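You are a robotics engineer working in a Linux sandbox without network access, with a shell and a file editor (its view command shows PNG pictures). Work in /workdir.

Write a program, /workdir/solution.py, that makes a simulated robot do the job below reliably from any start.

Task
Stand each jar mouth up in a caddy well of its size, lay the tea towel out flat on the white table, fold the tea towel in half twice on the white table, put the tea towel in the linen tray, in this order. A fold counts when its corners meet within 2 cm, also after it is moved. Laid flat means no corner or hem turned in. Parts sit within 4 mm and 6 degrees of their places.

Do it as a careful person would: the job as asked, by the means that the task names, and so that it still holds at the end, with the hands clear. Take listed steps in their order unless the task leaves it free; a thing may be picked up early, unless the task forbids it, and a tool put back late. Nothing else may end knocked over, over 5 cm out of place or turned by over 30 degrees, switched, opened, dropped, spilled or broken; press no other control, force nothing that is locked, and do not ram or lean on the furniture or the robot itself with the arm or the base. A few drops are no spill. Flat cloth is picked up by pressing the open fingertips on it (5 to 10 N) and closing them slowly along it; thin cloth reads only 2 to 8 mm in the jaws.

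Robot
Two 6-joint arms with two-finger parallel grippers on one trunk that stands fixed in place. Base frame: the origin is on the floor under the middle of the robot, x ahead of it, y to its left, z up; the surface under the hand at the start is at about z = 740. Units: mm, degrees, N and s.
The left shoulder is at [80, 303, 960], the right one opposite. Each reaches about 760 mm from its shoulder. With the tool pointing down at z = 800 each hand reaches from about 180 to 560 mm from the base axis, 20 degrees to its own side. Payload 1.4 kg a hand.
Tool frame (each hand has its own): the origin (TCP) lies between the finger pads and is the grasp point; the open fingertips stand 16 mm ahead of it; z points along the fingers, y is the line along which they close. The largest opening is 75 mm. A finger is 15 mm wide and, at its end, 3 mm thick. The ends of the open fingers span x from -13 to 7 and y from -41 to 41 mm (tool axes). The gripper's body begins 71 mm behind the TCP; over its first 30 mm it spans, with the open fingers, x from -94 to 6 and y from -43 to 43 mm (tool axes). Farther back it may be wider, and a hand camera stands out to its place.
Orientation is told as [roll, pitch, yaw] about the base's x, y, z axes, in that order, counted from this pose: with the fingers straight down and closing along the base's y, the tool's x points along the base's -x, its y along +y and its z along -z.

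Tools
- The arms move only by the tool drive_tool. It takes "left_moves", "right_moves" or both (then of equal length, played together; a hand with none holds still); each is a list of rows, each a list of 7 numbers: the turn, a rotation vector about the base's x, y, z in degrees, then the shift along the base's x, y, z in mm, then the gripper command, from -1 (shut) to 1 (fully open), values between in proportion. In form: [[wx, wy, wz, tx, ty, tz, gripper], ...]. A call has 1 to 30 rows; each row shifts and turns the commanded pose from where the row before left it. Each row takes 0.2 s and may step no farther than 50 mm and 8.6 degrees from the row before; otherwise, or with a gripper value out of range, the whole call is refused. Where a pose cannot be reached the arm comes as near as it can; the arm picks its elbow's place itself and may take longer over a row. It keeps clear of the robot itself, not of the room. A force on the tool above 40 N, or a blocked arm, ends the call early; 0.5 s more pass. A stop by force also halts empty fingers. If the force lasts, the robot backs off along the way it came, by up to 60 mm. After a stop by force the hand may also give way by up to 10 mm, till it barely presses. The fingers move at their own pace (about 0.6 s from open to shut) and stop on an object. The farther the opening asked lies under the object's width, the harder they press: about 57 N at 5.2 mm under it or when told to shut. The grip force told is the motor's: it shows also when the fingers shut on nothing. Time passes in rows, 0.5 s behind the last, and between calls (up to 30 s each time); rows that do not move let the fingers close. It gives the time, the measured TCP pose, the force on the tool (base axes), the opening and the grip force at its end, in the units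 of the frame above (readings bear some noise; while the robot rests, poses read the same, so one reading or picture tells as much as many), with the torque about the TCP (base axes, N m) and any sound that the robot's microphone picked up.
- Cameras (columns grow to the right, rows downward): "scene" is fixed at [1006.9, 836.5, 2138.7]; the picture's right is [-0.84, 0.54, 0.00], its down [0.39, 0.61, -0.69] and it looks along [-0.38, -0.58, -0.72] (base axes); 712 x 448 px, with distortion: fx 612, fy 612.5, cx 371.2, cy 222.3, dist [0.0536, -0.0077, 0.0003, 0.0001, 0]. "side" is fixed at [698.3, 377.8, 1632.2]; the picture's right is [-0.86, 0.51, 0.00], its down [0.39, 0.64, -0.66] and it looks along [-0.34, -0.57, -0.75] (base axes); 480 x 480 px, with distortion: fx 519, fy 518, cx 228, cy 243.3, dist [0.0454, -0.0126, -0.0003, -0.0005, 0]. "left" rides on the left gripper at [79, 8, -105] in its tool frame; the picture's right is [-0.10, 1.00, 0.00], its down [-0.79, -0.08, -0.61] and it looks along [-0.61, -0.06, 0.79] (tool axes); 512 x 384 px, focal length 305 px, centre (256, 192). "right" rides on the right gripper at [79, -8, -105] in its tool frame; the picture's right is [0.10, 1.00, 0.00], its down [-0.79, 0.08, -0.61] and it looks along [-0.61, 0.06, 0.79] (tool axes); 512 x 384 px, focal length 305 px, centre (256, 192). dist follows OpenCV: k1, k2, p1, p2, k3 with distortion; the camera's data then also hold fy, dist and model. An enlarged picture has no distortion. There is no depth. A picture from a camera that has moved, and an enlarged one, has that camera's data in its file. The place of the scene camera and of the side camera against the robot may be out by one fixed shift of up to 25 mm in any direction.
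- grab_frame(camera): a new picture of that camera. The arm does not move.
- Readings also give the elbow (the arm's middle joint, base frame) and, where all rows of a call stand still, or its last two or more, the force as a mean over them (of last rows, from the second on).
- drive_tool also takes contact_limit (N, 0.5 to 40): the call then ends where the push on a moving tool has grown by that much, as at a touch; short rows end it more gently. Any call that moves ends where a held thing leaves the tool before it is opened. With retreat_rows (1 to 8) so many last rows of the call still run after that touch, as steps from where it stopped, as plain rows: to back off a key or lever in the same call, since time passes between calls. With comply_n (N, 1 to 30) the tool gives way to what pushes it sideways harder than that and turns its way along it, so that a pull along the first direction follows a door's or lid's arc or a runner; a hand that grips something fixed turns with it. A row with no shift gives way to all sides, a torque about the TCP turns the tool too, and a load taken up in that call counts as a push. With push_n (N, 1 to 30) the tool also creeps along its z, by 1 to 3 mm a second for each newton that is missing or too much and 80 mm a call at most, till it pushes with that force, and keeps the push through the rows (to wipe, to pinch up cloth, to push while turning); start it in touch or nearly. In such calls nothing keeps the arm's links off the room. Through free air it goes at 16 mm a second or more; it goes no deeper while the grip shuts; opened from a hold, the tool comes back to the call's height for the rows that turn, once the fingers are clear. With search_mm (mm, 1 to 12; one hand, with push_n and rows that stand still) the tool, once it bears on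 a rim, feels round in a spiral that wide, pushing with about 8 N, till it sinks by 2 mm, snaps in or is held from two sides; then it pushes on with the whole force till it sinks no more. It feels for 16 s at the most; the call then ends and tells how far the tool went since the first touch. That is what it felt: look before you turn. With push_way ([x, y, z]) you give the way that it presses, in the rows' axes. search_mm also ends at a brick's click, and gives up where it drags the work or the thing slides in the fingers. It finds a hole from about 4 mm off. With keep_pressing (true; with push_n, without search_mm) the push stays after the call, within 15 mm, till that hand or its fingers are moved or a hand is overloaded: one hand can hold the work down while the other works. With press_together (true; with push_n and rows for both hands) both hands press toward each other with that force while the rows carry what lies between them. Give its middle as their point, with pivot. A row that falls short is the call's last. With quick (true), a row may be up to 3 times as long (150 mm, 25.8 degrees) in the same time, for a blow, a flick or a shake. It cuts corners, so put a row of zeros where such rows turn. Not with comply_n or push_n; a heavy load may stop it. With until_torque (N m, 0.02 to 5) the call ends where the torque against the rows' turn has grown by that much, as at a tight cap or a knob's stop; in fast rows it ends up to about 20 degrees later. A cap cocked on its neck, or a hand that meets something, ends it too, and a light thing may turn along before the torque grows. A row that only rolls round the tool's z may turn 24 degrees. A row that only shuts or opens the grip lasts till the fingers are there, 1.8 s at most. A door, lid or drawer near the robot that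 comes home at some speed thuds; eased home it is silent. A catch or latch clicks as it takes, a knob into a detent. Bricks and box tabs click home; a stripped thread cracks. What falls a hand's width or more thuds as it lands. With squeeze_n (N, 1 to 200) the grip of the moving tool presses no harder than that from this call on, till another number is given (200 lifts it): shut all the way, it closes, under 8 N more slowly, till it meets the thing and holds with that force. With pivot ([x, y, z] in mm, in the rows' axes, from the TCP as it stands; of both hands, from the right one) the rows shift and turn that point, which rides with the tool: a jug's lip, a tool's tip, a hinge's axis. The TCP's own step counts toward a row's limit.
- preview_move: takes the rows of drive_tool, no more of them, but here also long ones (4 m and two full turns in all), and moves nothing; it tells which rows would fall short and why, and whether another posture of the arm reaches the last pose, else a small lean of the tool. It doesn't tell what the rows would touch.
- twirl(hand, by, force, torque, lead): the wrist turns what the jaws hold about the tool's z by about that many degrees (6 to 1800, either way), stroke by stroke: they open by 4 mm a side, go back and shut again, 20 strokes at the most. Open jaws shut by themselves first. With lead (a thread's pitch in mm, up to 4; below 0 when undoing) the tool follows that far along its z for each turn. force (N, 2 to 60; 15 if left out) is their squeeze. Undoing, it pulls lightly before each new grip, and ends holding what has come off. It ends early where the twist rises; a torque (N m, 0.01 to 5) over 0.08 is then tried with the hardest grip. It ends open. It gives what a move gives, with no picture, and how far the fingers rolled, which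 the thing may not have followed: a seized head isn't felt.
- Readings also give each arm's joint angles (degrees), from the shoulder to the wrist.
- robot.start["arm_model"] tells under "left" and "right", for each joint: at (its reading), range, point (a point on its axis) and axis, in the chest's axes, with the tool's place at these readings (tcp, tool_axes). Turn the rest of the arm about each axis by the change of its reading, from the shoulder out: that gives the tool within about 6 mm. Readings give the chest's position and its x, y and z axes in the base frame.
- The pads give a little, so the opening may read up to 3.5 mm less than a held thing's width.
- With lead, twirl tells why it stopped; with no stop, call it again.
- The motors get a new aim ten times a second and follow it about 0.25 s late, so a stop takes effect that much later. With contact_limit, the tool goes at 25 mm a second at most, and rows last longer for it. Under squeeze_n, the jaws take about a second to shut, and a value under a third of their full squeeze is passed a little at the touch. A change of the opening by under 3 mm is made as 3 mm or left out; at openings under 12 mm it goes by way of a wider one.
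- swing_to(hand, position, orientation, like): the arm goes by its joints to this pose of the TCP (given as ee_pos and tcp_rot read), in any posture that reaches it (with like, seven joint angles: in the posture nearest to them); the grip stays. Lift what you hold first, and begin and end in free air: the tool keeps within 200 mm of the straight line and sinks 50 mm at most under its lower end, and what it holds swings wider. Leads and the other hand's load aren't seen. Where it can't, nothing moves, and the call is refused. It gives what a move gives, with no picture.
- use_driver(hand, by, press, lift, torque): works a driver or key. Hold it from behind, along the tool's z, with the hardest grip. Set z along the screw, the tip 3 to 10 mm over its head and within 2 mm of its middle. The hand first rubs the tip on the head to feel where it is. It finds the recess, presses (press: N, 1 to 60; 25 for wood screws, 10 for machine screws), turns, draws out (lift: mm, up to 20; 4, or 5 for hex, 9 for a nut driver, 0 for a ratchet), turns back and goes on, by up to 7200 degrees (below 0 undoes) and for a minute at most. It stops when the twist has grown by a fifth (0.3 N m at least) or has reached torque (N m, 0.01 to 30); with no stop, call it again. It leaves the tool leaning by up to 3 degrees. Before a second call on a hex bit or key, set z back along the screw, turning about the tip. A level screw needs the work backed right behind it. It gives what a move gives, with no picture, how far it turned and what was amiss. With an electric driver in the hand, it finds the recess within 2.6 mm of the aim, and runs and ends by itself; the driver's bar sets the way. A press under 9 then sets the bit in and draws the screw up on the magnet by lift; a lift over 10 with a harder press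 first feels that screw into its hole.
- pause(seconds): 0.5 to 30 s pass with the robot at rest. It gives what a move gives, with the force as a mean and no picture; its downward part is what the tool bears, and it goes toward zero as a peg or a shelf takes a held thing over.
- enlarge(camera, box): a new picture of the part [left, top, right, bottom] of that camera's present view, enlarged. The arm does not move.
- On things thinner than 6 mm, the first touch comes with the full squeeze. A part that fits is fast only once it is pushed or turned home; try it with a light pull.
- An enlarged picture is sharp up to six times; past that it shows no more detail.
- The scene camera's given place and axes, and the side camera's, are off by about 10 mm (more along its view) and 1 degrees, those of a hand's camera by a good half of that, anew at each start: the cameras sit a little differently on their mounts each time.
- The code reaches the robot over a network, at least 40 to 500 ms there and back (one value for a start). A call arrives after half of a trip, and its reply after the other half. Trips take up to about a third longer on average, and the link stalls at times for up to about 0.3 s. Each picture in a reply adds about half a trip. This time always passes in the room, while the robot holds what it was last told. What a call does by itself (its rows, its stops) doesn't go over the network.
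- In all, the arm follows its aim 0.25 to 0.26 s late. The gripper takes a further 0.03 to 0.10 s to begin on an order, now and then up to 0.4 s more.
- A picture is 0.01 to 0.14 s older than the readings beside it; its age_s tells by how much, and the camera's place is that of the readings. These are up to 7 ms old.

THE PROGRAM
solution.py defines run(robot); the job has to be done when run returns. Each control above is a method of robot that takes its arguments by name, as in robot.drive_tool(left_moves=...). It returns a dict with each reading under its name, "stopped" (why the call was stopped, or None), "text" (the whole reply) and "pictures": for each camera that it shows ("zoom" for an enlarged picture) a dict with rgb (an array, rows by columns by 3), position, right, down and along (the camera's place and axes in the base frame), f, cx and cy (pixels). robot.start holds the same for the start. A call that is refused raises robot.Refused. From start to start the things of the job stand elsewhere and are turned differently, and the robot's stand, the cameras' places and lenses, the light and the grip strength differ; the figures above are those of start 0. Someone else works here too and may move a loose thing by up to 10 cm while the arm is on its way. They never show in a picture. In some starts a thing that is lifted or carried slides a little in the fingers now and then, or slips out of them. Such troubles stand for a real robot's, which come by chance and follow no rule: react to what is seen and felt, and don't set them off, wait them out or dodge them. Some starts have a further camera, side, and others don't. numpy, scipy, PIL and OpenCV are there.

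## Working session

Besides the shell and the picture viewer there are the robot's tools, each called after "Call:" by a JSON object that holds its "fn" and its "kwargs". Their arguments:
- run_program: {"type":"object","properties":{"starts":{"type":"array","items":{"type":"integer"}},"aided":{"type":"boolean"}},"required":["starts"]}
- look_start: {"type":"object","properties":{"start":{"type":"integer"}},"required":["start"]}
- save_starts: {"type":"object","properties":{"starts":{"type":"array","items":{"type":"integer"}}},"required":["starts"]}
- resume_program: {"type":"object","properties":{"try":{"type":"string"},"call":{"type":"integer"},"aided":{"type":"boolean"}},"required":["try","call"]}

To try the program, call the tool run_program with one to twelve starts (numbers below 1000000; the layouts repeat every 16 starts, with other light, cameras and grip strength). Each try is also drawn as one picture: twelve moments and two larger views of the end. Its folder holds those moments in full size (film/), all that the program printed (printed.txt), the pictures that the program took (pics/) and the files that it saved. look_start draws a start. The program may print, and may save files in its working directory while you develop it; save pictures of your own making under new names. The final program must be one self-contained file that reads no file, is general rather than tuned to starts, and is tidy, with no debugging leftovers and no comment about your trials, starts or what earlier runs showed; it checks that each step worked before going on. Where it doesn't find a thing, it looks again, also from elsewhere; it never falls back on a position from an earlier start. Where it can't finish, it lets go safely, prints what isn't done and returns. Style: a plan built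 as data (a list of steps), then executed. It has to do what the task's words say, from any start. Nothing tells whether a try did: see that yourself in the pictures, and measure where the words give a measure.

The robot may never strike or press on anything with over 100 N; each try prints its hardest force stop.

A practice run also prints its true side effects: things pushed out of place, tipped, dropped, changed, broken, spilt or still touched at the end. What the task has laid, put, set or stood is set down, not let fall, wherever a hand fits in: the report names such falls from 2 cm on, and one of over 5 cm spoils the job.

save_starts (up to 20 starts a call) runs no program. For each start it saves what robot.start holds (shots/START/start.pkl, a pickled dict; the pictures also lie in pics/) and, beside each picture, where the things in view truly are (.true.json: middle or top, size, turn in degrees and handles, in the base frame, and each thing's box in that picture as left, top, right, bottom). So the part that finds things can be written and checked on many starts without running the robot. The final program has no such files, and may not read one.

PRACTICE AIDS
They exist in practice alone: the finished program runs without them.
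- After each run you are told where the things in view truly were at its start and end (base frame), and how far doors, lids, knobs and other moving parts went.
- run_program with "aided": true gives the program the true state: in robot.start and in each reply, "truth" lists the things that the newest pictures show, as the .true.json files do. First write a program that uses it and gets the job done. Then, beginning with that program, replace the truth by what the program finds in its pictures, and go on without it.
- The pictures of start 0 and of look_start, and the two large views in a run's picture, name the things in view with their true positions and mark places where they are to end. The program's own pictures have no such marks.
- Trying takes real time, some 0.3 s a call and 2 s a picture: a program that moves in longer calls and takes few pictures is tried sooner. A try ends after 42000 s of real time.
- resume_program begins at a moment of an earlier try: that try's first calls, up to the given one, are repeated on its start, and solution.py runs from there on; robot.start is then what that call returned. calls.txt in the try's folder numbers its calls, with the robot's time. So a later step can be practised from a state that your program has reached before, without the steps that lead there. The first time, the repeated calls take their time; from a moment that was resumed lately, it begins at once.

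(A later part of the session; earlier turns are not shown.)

```bash
cd /workdir/dev; cat > t65.py <<'E'
from t63 import *
old=sol.cheapest_sequence
def cs(costs,axes,w):
    c,way=old(costs,axes,w); ix=[tuple(np.abs(a-v).argmin() for a,v in zip(axes,p)) for p in way]
    print('  total %.0f'%c,' '.join('%d/%d/%d:%.0f'%(*(p[1:]/DEG).round(),k[i]) for p,k,i in zip(way,costs,ix))); return c,way
sol.cheapest_sequence=cs
def case(path,m,f,goal,w,drag):
    st=setup(path); t=T(m,f*DEG,95,155); print(path,m,f,goal,w,drag)
    hooking(st,t,st.arms[int(t.closed[1]>0)]); print(); hook,pinch=lay(st,t,at_height(goal,740.),heading(w*DEG),drag); h=Haul(st,hook,pinch); print(h.cost)
    if h.cost<1e3:
      for a in h.arms: print(a.name,'clear',st.room.clearance(a,h.paths[a][::6],20).round(),'slack',(a.slack(h.paths[a][::6])/DEG).round())
case('026_start1/t325.pk',[464,34],-90,[501,20],0,140)
case('026_start13/step1.pk',[410,-260],-120,[370,-180],15,70)
case('019_start0/step0.pk',[490,-220],60,[410,-180],0,70)
case('026_start27/step0.pk',[461,217],-90,[501,199],-11,140)
E
python3 t65.py
```

```text
026_start1/t325.pk [464, 34] -90 [501, 20] 0 140
  total 2 0/0/0:0 0/0/0:0 0/0/0:0 0/0/0:0 0/0/0:0 0/0/0:0 0/0/0:0 0/0/0:0 0/0/0:0 0/0/0:0
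  total 7 -15/0/-15:0 -15/-10/0:2 -15/-10/0:0 -15/-10/0:0 -15/-10/-15:1 -15/-10/-15:0 -15/-10/0:0 -15/0/0:1 -15/0/0:0 -15/0/-15:0

  total 10 0/0/0:0 0/0/0:0 0/0/0:0 0/10/0:0 0/10/0:0 0/10/0:0 0/10/0:0 0/10/0:0 0/20/0:0 0/30/0:0 0/40/0:1 0/30/0:6 0/30/0:1 0/20/0:0
  total 1 0/10/0:0 0/10/0:0 0/10/0:0 0/10/0:0 0/10/0:0 0/10/0:0 0/10/0:0 0/10/0:0 0/10/0:0 0/20/0:0 0/20/-15:0 0/20/-15:0 0/20/-15:0 0/20/-15:0
10.731827863042541
left clear [91. 30. 36. 59. 79. 63. 63. 68. 67. 50. 27.  8. 22. 51.] slack [22. 22. 20. 13.  7.  8.  7.  7. 17. 19. 15. 16. 21. 16.]
right clear [ 80.  25.  44.  94. 112.  85.  85.  98. 106.  89.  38.  33.  44.  76.] slack [18. 30. 28. 26. 24. 24. 24. 29. 24. 28. 43. 31. 25. 17.]
026_start13/step1.pk [410, -260] -120 [370, -180] 15 70
  total 9 0/10/0:0 0/20/0:3 0/10/15:0 0/10/15:1 0/10/0:0 0/10/0:0 0/20/0:1 0/20/0:2 0/20/0:1 0/20/0:0
  total 7 0/0/0:0 0/0/0:1 0/-10/0:0 0/-10/0:0 0/-10/-15:1 0/-10/-15:0 0/-10/-15:1 0/-10/-15:2 0/0/-15:1 0/0/-15:1

  total 36 0/20/0:0 0/20/0:2 0/20/0:0 0/10/0:0 -15/10/15:1 -30/10/30:2 -30/10/30:2 -30/10/30:2 -30/10/15:1 -30/20/15:1 -15/40/15:2 -15/50/15:17 -15/40/15:1 -15/20/15:1
  total 1 0/10/0:0 0/10/0:0 0/10/0:0 0/10/0:0 0/10/0:0 0/10/0:0 0/10/0:0 0/10/0:0 0/10/0:0 0/10/0:0 0/10/0:0 0/20/0:0 0/20/0:0 0/20/0:0
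36.74481996945761
left clear [36. 22. 24. 58. 96. 34. 32. 36. 60. 40. 22. 15. 32. 48.] slack [15. 14. 19. 28. 20. 18. 18. 17. 11. 23.  2.  1.  7.  9.]
right clear [ 95.  25.  44.  97.  98.  46.  49.  55. 108.  94.  40.  35.  46. 105.] slack [48. 44. 44. 41. 28. 20. 16. 17. 18. 19. 20. 15. 14. 14.]
019_start0/step0.pk [490, -220] 60 [410, -180] 0 70
  total 3 0/-10/0:0 0/-10/0:1 0/-20/0:0 0/-10/0:0 0/0/0:0 0/0/0:0 0/0/0:0 0/0/0:0 0/0/0:0 0/0/0:0
  total 8 0/20/-15:0 0/30/0:3 0/20/-15:0 0/20/-15:0 0/30/-15:1 0/20/-15:0 0/20/-15:0 0/20/-15:2 0/20/-15:0 0/20/-15:0
  total 5 0/-10/0:0 0/-10/0:2 0/-20/0:0 0/-10/0:0 0/0/0:0 0/0/0:0 0/0/0:0 0/0/0:0 0/0/0:0 0/0/0:0
  total 8 0/20/-15:0 0/30/0:3 0/20/-15:0 0/20/-15:0 0/30/-15:1 0/20/-15:0 0/20/-15:0 0/20/-15:2 0/20/-15:0 0/20/-15:0

  total 10 0/0/0:0 0/0/0:0 0/0/0:0 0/0/0:0 0/10/0:0 0/20/0:0 0/20/0:0 0/20/0:0 0/20/0:0 0/30/0:0 0/40/0:1 0/30/0:6 0/40/0:1 0/40/0:1
  total 50 30/30/30:1 60/40/0:40 45/30/30:2 15/30/15:0 0/20/15:0 0/20/15:0 0/20/15:0 0/20/15:0 0/20/15:0 0/20/15:0 0/20/30:0 0/10/30:1 0/10/30:0 0/10/30:0
59.78393007751815
right clear [69. 30. 36. 50. 69. 44. 44. 45. 67. 50. 27.  8. 30. 30.] slack [28. 28. 26. 11. 12. 18. 15. 22. 24. 36. 39. 39. 36. 25.]
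left clear [ 23.  16.  34.  48.  96.  62.  62.  60. 104.  79.  22.  30.  36.  51.] slack [21. 12. 19. 23. 33. 42. 43. 48. 48. 40. 49. 26. 24. 17.]
026_start27/step0.pk [461, 217] -90 [501, 199] -11 140
  total 3 0/20/0:0 0/10/0:0 0/10/0:0 0/10/0:0 0/0/0:0 0/0/0:0 0/0/0:0 0/0/0:0 0/0/0:0 0/10/0:0
  total 34 45/60/0:2 45/40/0:14 30/20/30:1 15/10/45:1 0/0/45:2 0/0/45:1 0/0/45:1 -15/0/30:6 0/0/45:1 0/0/45:1

  total 16 0/10/0:0 0/0/0:0 0/10/0:0 0/20/0:0 15/20/0:0 15/20/0:1 15/20/0:1 15/20/0:0 15/20/0:0 15/30/0:1 15/40/0:1 15/30/0:8 15/40/-15:1 15/20/-15:1
  total 5 0/40/0:0 0/40/0:3 0/30/-15:0 0/30/-15:0 0/30/-15:0 0/30/-15:0 0/30/-15:0 0/30/-15:0 0/30/-15:0 0/30/-15:0 0/40/-15:0 0/40/-15:1 0/40/-15:0 0/40/-15:0
21.431988660515266
left clear [88. 30. 36. 67. 93. 69. 71. 80. 67. 50. 27.  8. 35. 67.] slack [23.  8. 24. 16. 16.  7.  5. 11. 19. 34. 32.  0. 21. 26.]
right clear [64.  4. 38. 84. 99. 67. 66. 56. 98. 80. 33. 27. 26. 66.] slack [11. 16. 24. 32. 38. 42. 47. 50. 41. 29. 31. 20. 17. 10.]
```

```bash
cd /workdir/dev; cat > t66.py <<'E'
from t63 import *
st=setup('026_start1/t325.pk'); r=st.room; r.caddy=r.tray=None; r.jars=[]; r.before_wall=lambda p:0*p[...,0]+999
R=st.arms[1]; R.offset[:]=0
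def row(f): return ' '.join('%4d'%min(x,999) for x in f)
angs=range(15,150,15)
for name,z,i in (('end',15,-1),('hang',175,4))[int(sys.argv[1]):][:1]:
  print(name,list(angs))
  for rad in range(200,660,40):
    out=[]
    for a in angs:
        p=at_height(R.base+rad*heading(0.),740.+z); line=-heading(a*DEG); ahead=heading((a-90)*DEG); sense=np.sign(left_of(line)@ahead)
        near=-ahead; flips=(np.pi*(near@left_of(-line)<0),)
        out.append(Solo(st).steer(Pull(R,HOOK,np.array([p+15*UP,p+5*UP,p]),np.full(3,bearing(line)),45*line+14*UP,flips=flips,tilt=HOOK_TILT[i],roll=-sense*HOOK_ROLL[i]))[0])
    print(rad,row(out),flush=True)
E
(python3 t66.py 0 > /tmp/a.txt 2>&1 &) ; python3 t66.py 1 > /tmp/b.txt 2>&1; sleep 3; cat /tmp/a.txt /tmp/b.txt
```

```text
end [15, 30, 45, 60, 75, 90, 105, 120, 135]
200   99   67   42   28   18   11   11   11   12
240   53   36   25   17   11   11   11   12   12
280   37   24   17   11   11   11   11   12   13
320   30   19   13   11   11   11   12   12   13
360   50   28   17   11   11   11   12   13   17
400   51   28   17   11   11   11   12   17   23
440   51   28   17   11   11   12   15   22   31
480   51   29   17   11   11   12   18   31   41
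520   51   29   17   11   11   17   28   40   57
560   52   29   17   11   16   24   36   59   79
600   52   29   18   12   18   31   55   86  124
640  999  999  999  999  999  999  999  999  999
hang [15, 30, 45, 60, 75, 90, 105, 120, 135]
200   62   38   22   12    7    9   15   21   28
240   31  999    9    4    3    8   14   22   31
280   21    9    4    1    3    7   14   22   32
320   19    8    2    1    2    7   14   24   33
360   22   11    6    1    2    7   15   24   35
400   36   19    7    1    2    8   16   25   42
440   42   19    7    1    2    8   16   29   43
480   41   19    7    1    2    8   17   32   50
520   42   19    7    1    2    8   21   37   61
560   42   19    8    2    5   12   25   49   78
600   43   20    9    3    9   24   41   65  100
640   48   24   12    7   14  999  999  999  999
```

```bash
cd /workdir; cat > /tmp/e.py <<'E'
import sys; sys.path.insert(0,'/workdir/dev'); from ed import *
F='74_towel_steps.py'
sub(F,('''def best_places(''','''def hook_cost(arm, point, inward):
    """How awkward it is for a hand to lie on its side at a point, with its fingers pointing `inward`."""
    return (wrap(arm.side * (bearing(point - arm.base) - bearing(inward)) - 66 * DEG) / (12 * DEG)) ** 2


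def far_cost(arm, point, line, reach):
    """How awkward it is to pinch along a line beyond `reach`, where the hand has to lean, which it can only across that line."""
    spoke = at_height(point - arm.base, 0.0)
    return 3 * np.exp(np.minimum(norm(spoke) - reach - 100 * norm(np.cross(unit(spoke), unit(line))), 200) / 25)


def best_places('''),
('def lays(station, grips, outwards, along, size, kind, span=None):','def lays(station, grips, outwards, along, size, kind, span=None, hook=None):'),
('''two hands pull it taut and part by that much at most.
''','''two hands pull it taut and part by that much at most.
    `hook` is the number of the hand that lies on its side, if one does.
'''))
between(F,'    def cost_of(arms, placed):','    for arms in itertools.permutations(station.arms, len(grips))','''    def cost_of(arms, placed):
        sides = np.linspace(-0.5, 0.5, len(arms)) * (span or np.ptp(grips @ along))
        stops = [placed([(x, y) for x in (front, -front, front - hang - kind.drag)]) for y in sides]
        cost, ends = working_cost(room, arms, stops).sum(axis=-1), placed([(front - 15, 0), (15 - front, 0)])
        if hook is not None:
            cost += hook_cost(arms[hook], stops[hook], stops[1 - hook] - stops[hook]).mean(axis=-1)
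        elif kind is not MIDDLE_PINCH and (size[0] > size[1] or len(arms) == 1):
            cost += 2 * working_cost(room, station.arms, [ends, ends[..., ::-1, :]]).min(axis=-1)
        return cost

''')
between(F,'    for option in lays(station, grips, [near] * 2','def towings','''    for drag, penalty in ((CREASE_PINCH.drag, 0), (70, 8)):
        for option in lays(station, grips, [near] * 2, along, size, replace(CREASE_PINCH, drag=drag), size[0] - 48, order[0]):
            pinch = replace(option.pulls[order[1]], mark=replace(mark, spot=(4 * CHECK, 140)))
            hook = replace(hook_pull(option.pulls[order[0]], pinch), mark=mark, flips=(np.pi * (near @ left_of(inward) < 0),))
            options.append(Option(option.cost + penalty, [hook, pinch, hooking_pulls(hook, pinch.arm)], Doubling))
    return options


''')
between(F,'    middle, edge = placed([(0, 0)])[..., 0, :], placed([(-TOWEL_LENGTH / 4','def resting_pulls','''    costs = []
    for hook, helper in itertools.permutations(station.arms):
        spots = [(-70, 0), (55, 0), (55, 100), (-45, 140), (-110, 70), (-200, 80), (-200, -40), (-290, 80), (-290, -40)]
        edge, crease, beside, corner, entry, *hand = np.moveaxis(placed(spots * np.array([1, -hook.side])), -2, 0)
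        inward, room_for_hand = crease - edge, station.room.free_space(at_height(hand, TABLE_Z + 75)).min(axis=0)
        costs.append(sum(hook_cost(hook, point, inward) / 2 + 3 * np.exp((300 - norm((point - hook.base)[..., :2])) / 40) for point in (edge, entry))
                     + far_cost(helper, crease, beside - crease, 545) + far_cost(helper, corner, inward, 510)
                     + sum(reach_cost(station.room, helper, point) for point in (crease, corner)) + 3 * np.exp((30 - room_for_hand) / 20))
    return np.min(costs, axis=0) + np.minimum(towing_cost(station, placed), 40) / 4


''')
sub(F,('''        turn = np.clip(wrap(bearing(goal_axes[:, 0]) - facing), -100 * DEG, 100 * DEG)
''','''        turn = np.clip(wrap(bearing(goal_axes[:, 0]) - facing), -100 * DEG, 100 * DEG)
        if norm(goal - middle) + 100 * abs(turn) < 25:
            continue
'''))
E
python3 /tmp/e.py; python3 build.py; cd dev; (python3 t60.py a > /tmp/a.txt 2>&1 &) ; timeout 550 python3 t60.py b > /tmp/b.txt 2>&1; sleep 15; cat /tmp/a.txt /tmp/b.txt
```

```text
3066 lines
026_start1/t325.pk
table [544.9 -25.2   1.6] tray [ 448.9 -353.2    0. ] caddy [553.7 414.7  -0.3]
  halve
    [430.   0.] 0 Haul MIDDLE c1.3 gap60 turn0 r [ 426 -137]>[ 563 -153] l [426 137]>[563 142] 8s
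  double
    [487.  -6.] 0 Slide RESTING_TOUCH c2.9 gap43 turn-97 l [416 115]>[597 110] r [ 556 -127]>[330  -2] 4s
    [464.  54.] -90 Doubling HOOK c19.2 gap50 turn-1 l [462 120]>[561 105] r [449   0]>[543 -36] 8s
  tow
    [501.  60.] -91 Haul TOWING c4.0 gap999 turn1 r [499  -5]>[ 448 -428] 1s
026_start13/step1.pk
table [ 328.2 -420.3    0.7] tray [  21.1 -566.9    2.3] caddy [591.7 -88.1  -1.1]
  halve
    [ 430. -150.] 45 Haul MIDDLE c3.2 gap41 turn-25 l [335 -50]>[ 254 -184] r [ 529 -244]>[ 355 -462] 7s
  double
    [ 377. -297.] -160 Slide RESTING_TOUCH c3.0 gap78 turn27 l [ 377 -158]>[ 251 -249] r [ 377 -435]>[ 382 -504] 4s
    [ 317. -377.] -140 Slide RESTING_TOUCH c2.4 gap103 turn-0 l [ 279 -238]>[ 267 -190] r [ 354 -515]>[ 344 -477] 22s
    [ 306. -334.] -140 Slide RESTING_TOUCH c2.7 gap52 turn17 l [ 268 -195]>[ 266 -253] r [ 342 -472]>[ 423 -504] 21s
    [ 345. -379.] -130 Slide RESTING_TOUCH c2.5 gap63 turn-17 l [ 275 -259]>[ 273 -194] r [ 414 -498]>[ 337 -473] 25s
    [ 306. -334.] -140 Slide RESTING_TOUCH c2.7 gap52 turn17 l [ 268 -195]>[ 266 -253] r [ 342 -472]>[ 423 -504] 21s
026_start27/step0.pk
table [541.2 255.6   1.6] tray [429.2 -68.4   0. ] caddy [429.3 712.4  -0.2]
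  halve
    [430. 100.] 90 Slide RESTING_TOUCH c13.3 gap34 turn97 l [559  65]>[479 334] r [300 134]>[441  58] 14s
    [460. 197.] 180 Haul MIDDLE c6.2 gap72 turn-10 r [456  59]>[533  76] l [456 333]>[584 368] 7s
  double
    [483. 236.] -10 Slide RESTING_TOUCH c4.1 gap35 turn-77 l [445 374]>[571 246] r [520  97]>[309 107] 3s
    [440. 177.] -80 Slide RESTING_TOUCH c2.5 gap40 turn-17 l [526 263]>[552 216] r [353  90]>[327  97] 10s
    [440. 157.] -90 Slide RESTING_TOUCH c2.4 gap39 turn17 l [561 226]>[579 302] r [318  86]>[381  90] 10s
    [480. 196.] -80 Slide RESTING_TOUCH c2.6 gap40 turn-17 l [566 282]>[552 216] r [394 110]>[327  97] 10s
    [440. 157.] -90 Slide RESTING_TOUCH c2.4 gap39 turn17 l [561 226]>[579 302] r [318  86]>[381  90] 10s
019_start0/step0.pk
table [ 315.6 -367.6    0.8] tray [  16.1 -526.7    2.4] caddy [524.5 -16.6  -0.8]
  halve
    [ 430. -100.] 45 Haul MIDDLE c3.6 gap47 turn-25 l [335   0]>[ 247 -198] r [ 529 -194]>[ 348 -476] 7s
  double
    [ 370. -312.] -160 Slide RESTING_TOUCH c2.9 gap72 turn27 l [ 370 -173]>[ 264 -254] r [ 370 -449]>[ 394 -509] 3s
    [ 330. -382.] -140 Slide RESTING_TOUCH c2.6 gap85 turn-0 l [ 292 -243]>[ 262 -181] r [ 366 -520]>[ 339 -468] 23s
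    [ 301. -325.] -140 Slide RESTING_TOUCH c2.7 gap84 turn0 l [ 264 -186]>[ 291 -238] r [ 338 -463]>[ 368 -525] 21s
    [ 330. -382.] -140 Slide RESTING_TOUCH c2.6 gap85 turn-0 l [ 292 -243]>[ 262 -181] r [ 366 -520]>[ 339 -468] 24s
    [ 301. -325.] -140 Slide RESTING_TOUCH c2.7 gap84 turn0 l [ 264 -186]>[ 291 -238] r [ 338 -463]>[ 368 -525] 19s
026_start3/step1.pk
table [546.5 -19.8   1.6] tray [ 456.9 -346.8    0. ] caddy [443.5 366.4   3.1]
  halve
    [430.   0.] 90 Slide RESTING_TOUCH c3.4 gap76 turn87 l [559 129]>[398 159] r [ 300 -129]>[ 651 -120] 3s
    [525.  19.] 170 Haul MIDDLE c1.3 gap60 turn10 r [ 497 -114]>[ 564 -149] l [544 155]>[564 146] 7s
  double
    [488.  -2.] 0 Slide RESTING_TOUCH c3.1 gap44 turn-97 l [417 119]>[579  53] r [ 557 -123]>[312 -59] 4s
    [446.  -3.] -90 Doubling HOOK c21.4 gap51 turn-1 l [444  63]>[562  89] r [431 -56]>[544 -52] 11s
  tow
    [502.  44.] -91 Haul TOWING c4.1 gap999 turn3 r [500 -20]>[ 459 -421] 1s
026_start28/step1.pk
table [437.5 -29.    1.6] tray [ 333.5 -357.     0. ] caddy [503.9 452.1  -2.4]
  halve
    [430.   0.] 90 Slide RESTING_TOUCH c2.3 gap110 turn77 l [559 129]>[316 271] r [ 300 -129]>[517 -49] 4s
    [417. 111.] 160 Haul MIDDLE c1.1 gap58 turn20 r [366 -16]>[ 556 -136] l [460 241]>[556 159] 8s
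  double
    [479.  11.] 0 Slide RESTING_TOUCH c3.0 gap41 turn-97 l [409 132]>[590  47] r [ 549 -110]>[323 -65] 4s
    [457.  -9.] -90 Doubling HOOK c19.0 gap50 turn-11 l [456  58]>[565  87] r [443 -61]>[523 -49] 9s
  tow
    [498.  54.] -101 Haul TOWING c4.0 gap999 turn11 r [485  -9]>[ 333 -431] 1s
026_start10/step1.pk
table [495.9 -10.6   1.6] tray [ 410.2 -337.5    0. ] caddy [352.4 426.6   0.7]
  halve
    [430.   0.] 0 Haul MIDDLE c1.0 gap57 turn0 r [ 426 -137]>[ 553 -139] l [426 137]>[553 156] 8s
  double
    [477.   8.] 0 Slide RESTING_TOUCH c2.7 gap36 turn-97 l [406 129]>[566 103] r [ 546 -112]>[299 -10] 4s
    [433.  47.] -90 Doubling HOOK c23.6 gap50 turn-11 l [432 113]>[562  84] r [419  -6]>[520 -51] 9s
  tow
    [495.  51.] -101 Haul TOWING c4.1 gap999 turn13 r [482 -12]>[ 412 -412] 1s
```

```bash
cd /workdir; cat > /tmp/e.py <<'E'
import sys; sys.path.insert(0,'/workdir/dev'); from ed import *
F='74_towel_steps.py'
between('70_towel_see.py','    def frame(self, front):','    def corner_patches','')
sub('70_towel_see.py',('''class Towel:
''','''@dataclass
class Oblong:
    """The flat or folded towel, with the way to its `front` and that to the corner of its two pale hems."""
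    corners: np.ndarray
    front: np.ndarray
    pale: np.ndarray

    @property
    def frame(self):
        """Its middle, its axes with x along those sides that point most to the front, and its half size."""
        middle, sides = self.corners.mean(axis=0), np.roll(self.corners, -1, axis=0) - self.corners
        axes = turn_about(2, bearing(max(unit(sides - np.roll(sides, 2, axis=0)), key=lambda way: way @ self.front)))
        return middle, axes, abs((self.corners - middle) @ axes).mean(axis=0)[:2]

    def moved(self, goal, goal_axes):
        middle, axes, _ = self.frame
        turn = axes @ goal_axes.T
        return Oblong(goal + (self.corners - middle) @ turn, self.front @ turn, self.pale @ turn)


class Towel:
'''))
sub(F,('def halvings(station, towel):','def halvings(station, oblong):'),
('''    options, pale = [], towel.pale_way()
    for ends, along, size in middle_lines(towel.corners):''','''    options = []
    for ends, along, size in middle_lines(oblong.corners):'''),
('np.array([across, inward]), pale,','np.array([across, inward]), oblong.pale,'),
('def towings(station, towel, closed_side):','def towings(station, oblong):'),
('towel.frame(closed_side)','oblong.frame'),
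('''    for arms in itertools.permutations(station.arms, len(grips)):
        for placing''','''    for arms in itertools.permutations(station.arms, len(grips)):
        if hook is not None and arms[hook].side * (grips[hook] - grips[1 - hook])[1] < 0:
            continue
        for placing'''))
between(F,'def doublings(','def towings','''def doublings(station, oblong):
    """Ways to fold the halved towel again by its middle line, laying it away from the robot with the hook's camera behind."""
    ends, along, size = max(middle_lines(oblong.corners), key=lambda line: -left_of(line[1])[0])
    order, near, options, hooking = np.argsort(ends @ oblong.front), left_of(along), [], None
    edge, inward = ends[order[0]], unit(ends[order[1]] - ends[order[0]])
    mark = Patch(at_height(edge + 4 * CHECK * near, CLOTH_Z + 3), np.array([-near, inward]), oblong.pale, (4 * CHECK, 26))
    grips = ends + np.outer(np.array([28, 42])[order] * [1, -1], along) + DOUBLE_CREASE_ROLL * near
    for drag, penalty in ((CREASE_PINCH.drag, 0), (70, 8)):
        for option in lays(station, grips, [near] * 2, along, size, replace(CREASE_PINCH, drag=drag), size[0] - 48, order[0]):
            pinch = replace(option.pulls[order[1]], mark=replace(mark, spot=(4 * CHECK, 140)))
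            hook = replace(hook_pull(option.pulls[order[0]], pinch), mark=mark, flips=(np.pi * (near @ left_of(inward) < 0),))
            hooking = hooking or Hooking(station, *hooking_pulls(hook, pinch.arm))
            if hooking.cost > 1e3:
                return []
            options.append(Option(option.cost + penalty, [hook, pinch, hooking], Doubling))
    return options


''')
between('72_towel_haul.py','        self.hooking = Hooking(station, *hooking)','    def gather(self, arms, kind):\n        """The stiff','''        super().__init__(station, hook, pinch)
        self.hooking, self.cost = hooking, self.cost + hooking.cost

''')
between(F,'def slides(','@dataclass\nclass Shape','''def better_places(station, oblong, ways, cost_of, gain):
    """Up to three poses (cost, middle, axes) in which the towel lies better for one of the `ways`, by `gain` at least."""
    def haul_cost(moved):
        haul = best_haul(station, ways(station, moved), enough=2)
        return haul.cost / 2 if haul else np.inf

    (middle, axes, half), places = oblong.frame, []
    limit = cost_of(station, lambda points: middle + at_height(points, 0.0) @ axes.T) + haul_cost(oblong) - gain
    outline = rectangle_outline(half, 0, 40, None, 0).points
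    for cost, *pose in best_places(station.room, outline, bearing(axes[:, 0]), partial(cost_of, station), 30):
        if cost > limit or len(places) == 3:
            break
        cost += haul_cost(oblong.moved(*pose))
        places += [(cost, *pose)] * int(cost < limit)
    return places


def slides(station, oblong, places, part):
    """Ways to slide and turn the towel to one of some places, or a part of the way there."""
    room, options, shares = station.room, [], np.linspace(0, 1, 6)
    middle, axes, half = oblong.frame
    facing, outline = bearing(axes[:, 0]), rectangle_outline(half, 0, 40, None, 0).points
    for placing, goal, goal_axes in places:
        turn = np.clip(part * wrap(bearing(goal_axes[:, 0]) - facing), -100 * DEG, 100 * DEG)
        turns, middles = shares * (turn + np.clip(turn, -SLIDE_LAG, SLIDE_LAG)), middle + np.outer(part * shares, goal - middle)
        swept = middles[:, None] + outline @ np.swapaxes(turn_about(2, facing + turns), 1, 2)
        placing += 3 * np.exp(-room.open_table(swept).min() / 10)
        for pulls in resting_pulls(station, middles, turns, half, facing):
            arms, tracks = [pull.arm for pull in pulls], [pull.track for pull in pulls]
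            crossing = np.exp(-5 * unit(tracks[0] - tracks[-1])[:, 1].min())
            options.append(Option(placing + crossing + working_cost(room, arms, tracks).max(), pulls, Slide))
    return sorted(options, key=lambda option: option.cost)[:40]


''')
between(F,'        slide = partial(slides,','    def spread','''        station, oblong = self.station, Oblong(self.towel.corners, front, self.towel.pale_way())
        slide = partial(slides, station, oblong, better_places(station, oblong, ways, cost_of, 3.0 * 2 ** patience))
        self.haul(choice() for choice in (partial(slide, 1), partial(slide, 0.5), partial(ways, station, oblong)))

''')
sub(F,('partial(halvings, self.station, self.towel)','halvings'),('partial(doublings, self.station, self.towel, self.closed_side)','doublings'),('partial(towings, station, self.towel, self.closed_side)','towings'))
between('/workdir/dev/t57.py','class T(',None,'''def T(m,f,a,b):
    o=heading(f); l=left_of(o); t=Oblong(at_height(m,740.)+np.array([a*o-b*l,a*o+b*l,-a*o+b*l,-a*o-b*l]),o,np.array([1.,1,0])); t.closed=o; return t
def chain(st,t,ways,cost,size):
    for k in range(5):
        t0=time.time(); pl=better_places(st,t,ways,cost,3.*2**k); sl=partial(slides,st,t,pl); h=next(filter(None,(best_haul(st,c()) for c in (partial(sl,1),partial(sl,.5),partial(ways,st,t)))),None)
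        print('   ',t.corners.mean(0)[:2].round(),round(bearing(t.closed)/DEG),h and show_haul(h),'%.0fs'%(time.time()-t0),[round(p[0]) for p in pl],flush=True)
        if not isinstance(h,Slide): return h,t
        turn=h.turn-np.clip(h.turn/2,-SLIDE_LAG,SLIDE_LAG); t=T(np.mean([p.track[-1] for p in h.pulls.values()],0),bearing(t.closed)+turn,*size)
    return None,t
''')
sub('/workdir/dev/t60.py',('lambda t:halvings(st,t)','halvings'),('lambda t:doublings(st,t,t.closed)','doublings'),('lambda t:towings(st,t,t.closed)','towings'))
E
python3 /tmp/e.py; python3 build.py; cd dev; (python3 t60.py a > /tmp/a.txt 2>&1 &) ; timeout 550 python3 t60.py b > /tmp/b.txt 2>&1; sleep 15; cat /tmp/a.txt /tmp/b.txt | grep -v "^table"
```

```text
3095 lines
026_start1/t325.pk
  halve
    [430.   0.] 0 Haul MIDDLE c1.3 gap60 turn0 r [ 426 -137]>[ 563 -153] l [426 137]>[563 142] 12s []
  double
    [487.  -6.] 0 Slide RESTING_TOUCH c3.4 gap35 turn-97 l [416 115]>[618  50] r [ 556 -127]>[351 -62] 13s [14, 14, 15]
    [485.  -6.] -90 Doubling HOOK c19.3 gap51 turn-1 l [483  61]>[561 105] r [470 -58]>[543 -36] 40s []
  tow
    [501.  60.] -91 Haul TOWING c4.0 gap999 turn1 r [499  -5]>[ 448 -428] 1s []
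026_start13/step1.pk
  halve
    [ 430. -150.] 45 Haul MIDDLE c3.2 gap41 turn-25 l [335 -50]>[ 254 -184] r [ 529 -244]>[ 355 -462] 12s []
  double
    [ 377. -297.] -160 Slide RESTING_TOUCH c2.3 gap47 turn47 l [ 377 -158]>[ 306 -143] r [ 377 -435]>[ 515 -339] 40s [90, 93]
    [ 411. -242.] -120 Doubling HOOK c60.1 gap39 turn39 l [ 443 -183]>[ 433 -141] r [ 372 -280]>[ 440 -284] 44s []
  tow
    [ 381. -196.] -81 Slide WIDE_TOUCH c0.9 gap999 turn-66 r [ 381 -196]>[ 379 -296] 3s [5, 4, 4]
    [ 379. -296.] -140 Haul TOWING c4.7 gap999 turn3 r [ 329 -337]>[ -33 -618] 1s []
026_start27/step0.pk
  halve
    [430. 100.] 90 Slide RESTING_TOUCH c14.9 gap17 turn87 l [559 134]>[471 372] r [300  65]>[529  99] 51s [8, 9, 11]
    [501. 236.] 170 Haul MIDDLE c2.7 gap92 turn0 r [473 101]>[533  76] l [520 371]>[584 368] 11s []
  double
    [483. 236.] -10 Slide RESTING_TOUCH c6.9 gap23 turn-87 l [445 374]>[540 183] r [520  97]>[258  91] 30s [103, 93, 45]
    [400. 137.] -90 Doubling HOOK c43.8 gap46 turn-1 l [398 204]>[537 227] r [385  84]>[519  85] 33s []
  tow
    [477. 183.] -91 Haul TOWING c5.1 gap999 turn1 l [475 117]>[ 429 -143] 7s []
019_start0/step0.pk
  halve
    [ 430. -100.] 45 Haul MIDDLE c3.6 gap47 turn-25 l [335   0]>[ 247 -198] r [ 529 -194]>[ 348 -476] 19s []
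  double
    [ 370. -312.] -160 None 33s []
026_start3/step1.pk
  halve
    [430.   0.] 90 Slide RESTING_TOUCH c3.4 gap76 turn87 l [559 129]>[398 159] r [ 300 -129]>[ 651 -120] 57s [5, 5, 5]
    [525.  19.] 170 Haul MIDDLE c1.3 gap60 turn10 r [ 497 -114]>[ 564 -149] l [544 155]>[564 146] 12s []
  double
    [488.  -2.] 0 Slide RESTING_TOUCH c3.6 gap45 turn-97 l [417 119]>[620  14] r [ 557 -123]>[353 -98] 13s [15, 16, 16]
    [487. -42.] -90 Doubling HOOK c19.9 gap51 turn-1 l [486  25]>[562  89] r [473 -94]>[544 -52] 34s []
  tow
    [502.  44.] -91 Haul TOWING c4.1 gap999 turn3 r [500 -20]>[ 459 -421] 1s []
026_start28/step1.pk
  halve
    [430.   0.] 90 Slide RESTING_TOUCH c2.3 gap110 turn77 l [559 129]>[316 271] r [ 300 -129]>[517 -49] 55s [4, 4, 4]
    [417. 111.] 160 Haul MIDDLE c1.1 gap58 turn20 r [366 -16]>[ 556 -136] l [460 241]>[556 159] 11s []
  double
    [479.  11.] 0 Slide RESTING_TOUCH c3.0 gap41 turn-97 l [409 132]>[590  47] r [ 549 -110]>[323 -65] 13s [16, 16, 15]
    [457.  -9.] -90 Doubling HOOK c19.0 gap50 turn-11 l [456  58]>[565  87] r [443 -61]>[523 -49] 42s []
  tow
    [498.  54.] -101 Haul TOWING c4.0 gap999 turn11 r [485  -9]>[ 333 -431] 12s []
026_start10/step1.pk
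  halve
    [430.   0.] 0 Haul MIDDLE c1.0 gap57 turn0 r [ 426 -137]>[ 553 -139] l [426 137]>[553 156] 12s []
  double
    [477.   8.] 0 Slide RESTING_TOUCH c3.0 gap64 turn-97 l [406 129]>[608  65] r [ 546 -112]>[341 -48] 13s [15, 14, 15]
    [475.   8.] -90 Doubling HOOK c19.8 gap49 turn-11 l [473  75]>[562  84] r [460 -44]>[520 -51] 42s []
  tow
    [495.  51.] -101 Haul TOWING c4.1 gap999 turn13 r [482 -12]>[ 412 -412] 1s []
```

```bash
cd /workdir/dev; cat > t67.py <<'E'
from t63 import *
import cProfile,pstats
st=setup('019_start0/step0.pk'); t=T([370,-312],-160*DEG,95,155)
outline = rectangle_outline(np.array([95,155]), 0, 40, None, 0).points
for cost,m,ax in best_places(st.room,outline,-160*DEG,partial(doubling_cost,st),30):
    o=T(m[:2],bearing(ax[:,0]),95,155); h=hooking(st,o,st.arms[int(o.closed[1]>0)]); s=''
    if h.cost<1e3:
        ops=sorted(doublings(st,o),key=lambda o:o.cost); s=[round(min(9999,Doubling(st,*p.pulls).cost)) for p in ops]
    else: s={a.name:h.paths[a] is not None for a in h.paths}
    print(round(cost),m[:2].round(),round(bearing(ax[:,0])/DEG),round(min(h.cost,9999)),s,flush=True)
cProfile.run('halvings(st,T([430,-100],45*DEG,194,155))','/tmp/p'); pstats.Stats('/tmp/p').sort_stats('cumtime').print_stats(12)
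E
(timeout 570 python3 t63.py 019_start0/step0.pk [410,-220] -90 > /tmp/a.txt 2>&1 &) ; python3 t67.py | cut -c1-150; cat /tmp/a.txt
```

```text
Traceback (most recent call last):
  File "/workdir/dev/t67.py", line 6, in <module>
    o=T(m[:2],bearing(ax[:,0]),95,155); h=hooking(st,o,st.arms[int(o.closed[1]>0)]); s=''
                                          ~~~~~~~^^^^^^^^^^^^^^^^^^^^^^^^^^^^^^^^^^
  File "/workdir/dev/t62.py", line 11, in hooking
    mark = Patch(at_height(edge + 4 * CHECK * near, CLOTH_Z + 3), np.array([-near, inward]), t.pale_way(), (4 * CHECK, 26))
                                                                                             ^^^^^^^^^^
AttributeError: 'Oblong' object has no attribute 'pale_way'
```

```bash
cd /workdir/dev; sed -i 's/t.pale_way()/t.pale/; s/doublings(st,t,t.closed)/doublings(st,t)/' t62.py; (timeout 570 python3 t63.py 019_start0/step0.pk [410,-220] -90 > /tmp/a.txt 2>&1 &) ; python3 t67.py | cut -c1-150; cat /tmp/a.txt
```

```text
4 [ 330. -382.] -140 1083 {'left': True, 'right': True}
4 [ 386. -382.] -130 1074 {'left': True, 'right': True}
5 [ 358. -438.] -140 9999 {'left': False}
5 [ 301. -325.] -140 1055 {'left': True, 'right': True}
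6 [ 302. -438.] -150 9999 {'left': False}
6 [ 330. -495.] -140 9999 {'left': False}
7 [ 471. -296.] -130 1135 {'left': True, 'right': True}
7 [ 386. -212.] -130 1075 {'left': True, 'right': True}
8 [ 358. -325.] -120 1039 {'left': True, 'right': True}
8 [ 273. -382.] -150 1085 {'left': True, 'right': True}
8 [ 443. -381.] -120 1078 {'left': True, 'right': True}
8 [ 415. -438.] -130 9999 {'left': False}
9 [ 443. -353.] -150 1098 {'left': True}
9 [ 301. -269.] -140 1048 {'left': True, 'right': True}
10 [ 414. -268.] -140 1127 {'left': True, 'right': True}
10 [ 527. -240.] -130 9999 {'left': False}
10 [ 274. -495.] -150 9999 {'left': False}
11 [ 386. -382.] -160 9999 {'left': False}
11 [ 499. -353.] -140 9999 {'left': False}
12 [ 471. -183.] -130 9999 {'left': False}
12 [ 386. -155.] -120 1084 {'left': True, 'right': True}
13 [ 386. -325.] -160 1081 {'left': True}
14 [ 584. -240.] -120 9999 {'left': False}
14 [ 443. -268.] -100 1028 {'left': True, 'right': True}
14 [ 528. -296.] -110 1049 {'left': True}
14 [ 556. -296.] -140 9999 {'left': False}
14 [ 329. -269.] -110 1044 {'left': True, 'right': True}
14 [ 358. -438.] -110 1060 {'left': True, 'right': True}
15 [ 330. -382.] -170 1188 {'left': True, 'right': True}
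15 [ 302. -552.] -150 9999 {'left': False}
Fri Jan  1 23:44:55 2027    /tmp/p

         105690 function calls (105562 primitive calls) in 2.278 seconds

   Ordered by: cumulative time
   List reduced from 152 to 12 due to restriction <12>

   ncalls  tottime  percall  cumtime  percall filename:lineno(function)
        1    0.000    0.000    2.278    2.278 {built-in method builtins.exec}
        1    0.000    0.000    2.278    2.278 <string>:1(<module>)
        1    0.000    0.000    2.278    2.278 /workdir/dev/sol.py:2826(halvings)
        2    0.000    0.000    2.277    1.138 /workdir/dev/sol.py:2743(lays)
       24    0.006    0.000    2.222    0.093 /workdir/dev/sol.py:2694(best_places)
      104    0.105    0.001    1.731    0.017 /workdir/dev/sol.py:1268(free_space)
        8    0.005    0.001    1.644    0.206 /workdir/dev/sol.py:1259(open_table)
     1599    0.996    0.001    0.996    0.001 {method 'reduce' of 'numpy.ufunc' objects}
      228    0.090    0.000    0.995    0.004 /workdir/dev/sol.py:673(outside)
      416    0.159    0.000    0.661    0.002 /workdir/dev/sol.py:1035(distance)
     1079    0.002    0.000    0.642    0.001 /workdir/dev/sol.py:37(norm)


[(54, 46, -60, 330, -140, 70), (1053, 42, -60, 330, -100, 70)]
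```

```bash
cd /workdir; grep -n "def sample" -A14 src/*.py | cut -d- -f3- ; grep -n "^class Grid" -A32 src/*.py | cut -d- -f3-; grep -n "def outside" -A5 src/35_calib.py
```

```text
src/30_view.py:8:def sample(image, pixels, outside=np.nan):
    """The image's values at pixel positions, which are given in an array of any shape."""
    shape = pixels.shape[:-1]
    grid = np.clip(pixels, -1e4, 1e4).astype(np.float32).reshape(-1, shape[-1], 2)
    values = cv2.remap(image, grid, None, cv2.INTER_LINEAR, borderValue=(outside,) * 4)
    return values.reshape(shape + image.shape[2:])


def blur(image, sigma):
    return cv2.GaussianBlur(image.astype(np.float32), (0, 0), sigma)


def disc(radius):
    size = 2 * max(int(round(radius)), 1) + 1
    return cv2.getStructuringElement(cv2.MORPH_ELLIPSE, (size, size))
src/40_find.py:57:class Grid:
    """A level square of cells, onto which pictures are mapped as if seen from above."""

    def __init__(self, middle, half, cell):
        self.cell, self.origin = cell, np.asarray(middle, float)[:2] - half
        steps = np.arange(0, 2 * half + cell / 2, cell)
        self.points = self.origin + np.stack(np.meshgrid(steps, steps), axis=-1)

    def map(self, view, image, z, outside=0.0):
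        return sample(image, view.project(at_height(self.points, z)), outside)

    def shown(self, view, z):
        """Which cells a view shows at height z."""
        return (self.map(view, view.unhidden(), z) > 0.9) & (view.depth(at_height(self.points, z)) > 50)

    def merge(self, views, z, feature):
        """The mean of a feature of the mapped pictures; steep views count most."""
        total = weight = 0.0
        for view in views:
            scale = self.cell * view.focal / max(view.position[2] - z, 200)
            colours = self.map(view, blur(view.rgb, max(0.6, 0.25 * scale)), z)
            steepness = unit(view.position - at_height(self.points, z))[..., 2]
            share = np.float32(cv2.erode(np.uint8(self.shown(view, z)), disc(2)) * steepness)
            total, weight = total + share * feature(colours), weight + share
        return total / (weight + 0.2)

    def to_room(self, cells):
        return self.origin + self.cell * np.asarray(cells, float)

    def to_cells(self, points):
        return (np.asarray(points)[..., :2] - self.origin) / self.cell


83:    def outside(self, points):
84-        """How far points lie outside the footprint; below 0 inside it."""
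85-        beyond = abs(self.to_own(at_height(points, 0.0))[..., :2]) - self.half
86-        return norm(np.maximum(beyond, 0)) + np.minimum(beyond.max(axis=-1), 0)
87-
88-
```

```bash
cd /workdir; cat > /tmp/e.py <<'E'
import sys; sys.path.insert(0,'/workdir/dev'); from ed import *
F='74_towel_steps.py'
sub(F,('''    return (wrap(arm.side * (bearing(point - arm.base) - bearing(inward)) - 66 * DEG) / (12 * DEG)) ** 2
''','''    spoke = (point - arm.base)[..., :2]
    beyond = np.minimum(abs(norm(spoke) - 455) - 160, 200)
    return (wrap(arm.side * (bearing(spoke) - bearing(inward)) - 66 * DEG) / (12 * DEG)) ** 2 + 4 * np.exp(beyond / 25)
'''),
('sum(hook_cost(hook, point, inward) / 2 + 3 * np.exp((300 - norm((point - hook.base)[..., :2])) / 40) for point in (edge, entry))',
 'sum(hook_cost(hook, point, inward) / 2 for point in (edge, entry))'),
('''    costs = 3 * np.exp((12 - room.open_table(placed(outline)).min(axis=-1)) / 15)
''','''    grid = Grid(room.table.middle, 800, 5)
    gaps = sample(np.float32(room.open_table(at_height(grid.points, TABLE_Z))), grid.to_cells(placed(outline)), -300)
    costs = 3 * np.exp((12.0 - gaps.min(axis=-1).astype(float)) / 15)
'''))
between(F,'    (middle, axes, half), places = oblong.frame, []','def slides(','''    (middle, axes, half), places, present = oblong.frame, [], haul_cost(oblong)
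    limit = cost_of(station, lambda points: middle + at_height(points, 0.0) @ axes.T) + present - gain
    outline = rectangle_outline(half, 0, 40, None, 0).points
    for cost, *pose in best_places(station.room, outline, bearing(axes[:, 0]), partial(cost_of, station), 30):
        if cost + min(present, 10) > limit or len(places) == 2:
            break
        cost += haul_cost(oblong.moved(*pose))
        places += [(cost, *pose)] * int(cost < limit)
    return places


''')
sub(F,('Up to three poses','Up to two poses'))
E
python3 /tmp/e.py; python3 build.py; cd dev; (python3 t60.py a > /tmp/a.txt 2>&1 &) ; timeout 550 python3 t60.py b > /tmp/b.txt 2>&1; sleep 5; cat /tmp/a.txt /tmp/b.txt | grep -v "^table"
```

```text
3099 lines
026_start1/t325.pk
  halve
    [430.   0.] 0 Haul MIDDLE c1.3 gap60 turn0 r [ 426 -137]>[ 563 -153] l [426 137]>[563 142] 9s []
  double
    [487.  -6.] 0 Slide RESTING_TOUCH c3.4 gap35 turn-97 l [416 115]>[618  50] r [ 556 -127]>[351 -62] 8s [14, 14]
    [485.  -6.] -90 Doubling HOOK c19.2 gap51 turn-1 l [483  61]>[581  85] r [470 -58]>[563 -56] 7s []
  tow
    [521.  40.] -91 Haul TOWING c4.1 gap999 turn1 r [519 -24]>[ 448 -428] 1s []
026_start13/step1.pk
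  halve
    [ 430. -150.] 45 Haul MIDDLE c3.2 gap41 turn-25 l [335 -50]>[ 254 -184] r [ 529 -244]>[ 355 -462] 7s []
  double
    [ 377. -297.] -160 Slide RESTING_TOUCH c3.1 gap33 turn77 l [ 408 -178]>[ 285 -166] r [ 345 -414]>[ 509 -286] 14s [92, 62]
    [ 398. -226.] -90 Doubling HOOK c54.0 gap39 turn9 l [ 396 -159]>[ 433 -141] r [ 383 -279]>[ 440 -284] 42s []
  tow
    [ 381. -196.] -81 Slide WIDE_TOUCH c0.9 gap999 turn-66 r [ 381 -196]>[ 379 -296] 3s [5, 4]
    [ 379. -296.] -140 Haul TOWING c4.7 gap999 turn3 r [ 329 -337]>[ -33 -618] 1s []
026_start27/step0.pk
  halve
    [430. 100.] 90 Slide RESTING_TOUCH c5.9 gap20 turn77 l [559 134]>[496 395] r [300  65]>[506 116] 45s [8, 9]
    [501. 256.] 160 Haul MIDDLE c2.7 gap92 turn10 r [450 128]>[533  76] l [544 386]>[584 368] 8s []
  double
    [483. 236.] -10 Slide RESTING_TOUCH c6.9 gap23 turn-87 l [445 374]>[540 183] r [520  97]>[258  91] 14s [43, 49]
    [400. 137.] -90 Doubling HOOK c43.9 gap69 turn-1 l [398 204]>[557 227] r [385  84]>[539  85] 8s []
  tow
    [497. 182.] -91 Slide WIDE_TOUCH c1.0 gap999 turn2 l [496 182]>[422 397] 2s [2, 2]
    [423. 397.] -90 Haul TOWING c3.8 gap999 turn-0 l [422 332]>[ 429 -143] 1s []
019_start0/step0.pk
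  halve
    [ 430. -100.] 45 Haul MIDDLE c3.6 gap47 turn-25 l [335   0]>[ 247 -198] r [ 529 -194]>[ 348 -476] 7s []
  double
    [ 370. -312.] -160 Slide RESTING_TOUCH c4.5 gap42 turn77 l [ 415 -232]>[ 343 -259] r [ 324 -390]>[ 484 -390] 33s [96, 101]
    [ 414. -325.] -90 Slide RESTING_TOUCH c3.6 gap46 turn-0 l [ 374 -254]>[ 371 -194] r [ 454 -394]>[ 457 -342] 41s [85]
    [ 414. -268.] -90 Doubling HOOK c127.6 gap33 turn9 l [ 413 -201]>[ 449 -128] r [ 400 -321]>[ 456 -271] 35s []
  tow
    [ 398. -183.] -81 Slide WIDE_TOUCH c0.9 gap999 turn-66 r [ 397 -183]>[ 400 -282] 6s [5, 7]
    [ 400. -283.] -140 Haul TOWING c5.5 gap999 turn5 r [ 350 -324]>[ -36 -579] 1s []
026_start3/step1.pk
  halve
    [430.   0.] 90 Slide RESTING_TOUCH c3.4 gap76 turn87 l [559 129]>[398 159] r [ 300 -129]>[ 651 -120] 44s [5, 5]
    [525.  19.] 170 Haul MIDDLE c1.3 gap60 turn10 r [ 497 -114]>[ 564 -149] l [544 155]>[564 146] 8s []
  double
    [488.  -2.] 0 Slide RESTING_TOUCH c3.6 gap45 turn-97 l [417 119]>[620  14] r [ 557 -123]>[353 -98] 9s [15, 16]
    [487. -42.] -90 Doubling HOOK c19.6 gap51 turn-1 l [486  25]>[582  89] r [473 -94]>[564 -52] 8s []
  tow
    [522.  45.] -91 Haul TOWING c4.2 gap999 turn3 r [520 -20]>[ 459 -421] 1s []
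026_start28/step1.pk
  halve
    [430.   0.] 90 Slide RESTING_TOUCH c2.3 gap110 turn77 l [559 129]>[316 271] r [ 300 -129]>[517 -49] 48s [4, 4]
    [417. 111.] 160 Haul MIDDLE c1.1 gap58 turn20 r [366 -16]>[ 556 -136] l [460 241]>[556 159] 9s []
  double
    [479.  11.] 0 Slide RESTING_TOUCH c2.8 gap44 turn-97 l [409 132]>[570  67] r [ 549 -110]>[303 -45] 9s [18, 16]
    [437.  11.] -90 Doubling HOOK c20.9 gap50 turn-1 l [436  78]>[574  82] r [423 -41]>[556 -59] 7s []
  tow
    [514.  37.] -91 Slide WIDE_TOUCH c18.3 gap999 turn2 l [513  37]>[336 110] 2s [2, 2]
    [337. 111.] -90 Haul TOWING c3.8 gap999 turn-0 r [336  45]>[ 333 -431] 1s []
026_start10/step1.pk
  halve
    [430.   0.] 0 Haul MIDDLE c1.0 gap57 turn0 r [ 426 -137]>[ 553 -139] l [426 137]>[553 156] 9s []
  double
    [477.   8.] 0 Slide RESTING_TOUCH c2.8 gap41 turn-97 l [406 129]>[588  64] r [ 546 -112]>[321 -49] 8s [15, 14]
    [455.   7.] -90 Doubling HOOK c20.9 gap49 turn-1 l [453  74]>[572  80] r [440 -45]>[554 -61] 7s []
  tow
    [512.  35.] -91 Haul TOWING c4.0 gap999 turn3 r [510 -29]>[ 412 -412] 1s []
```

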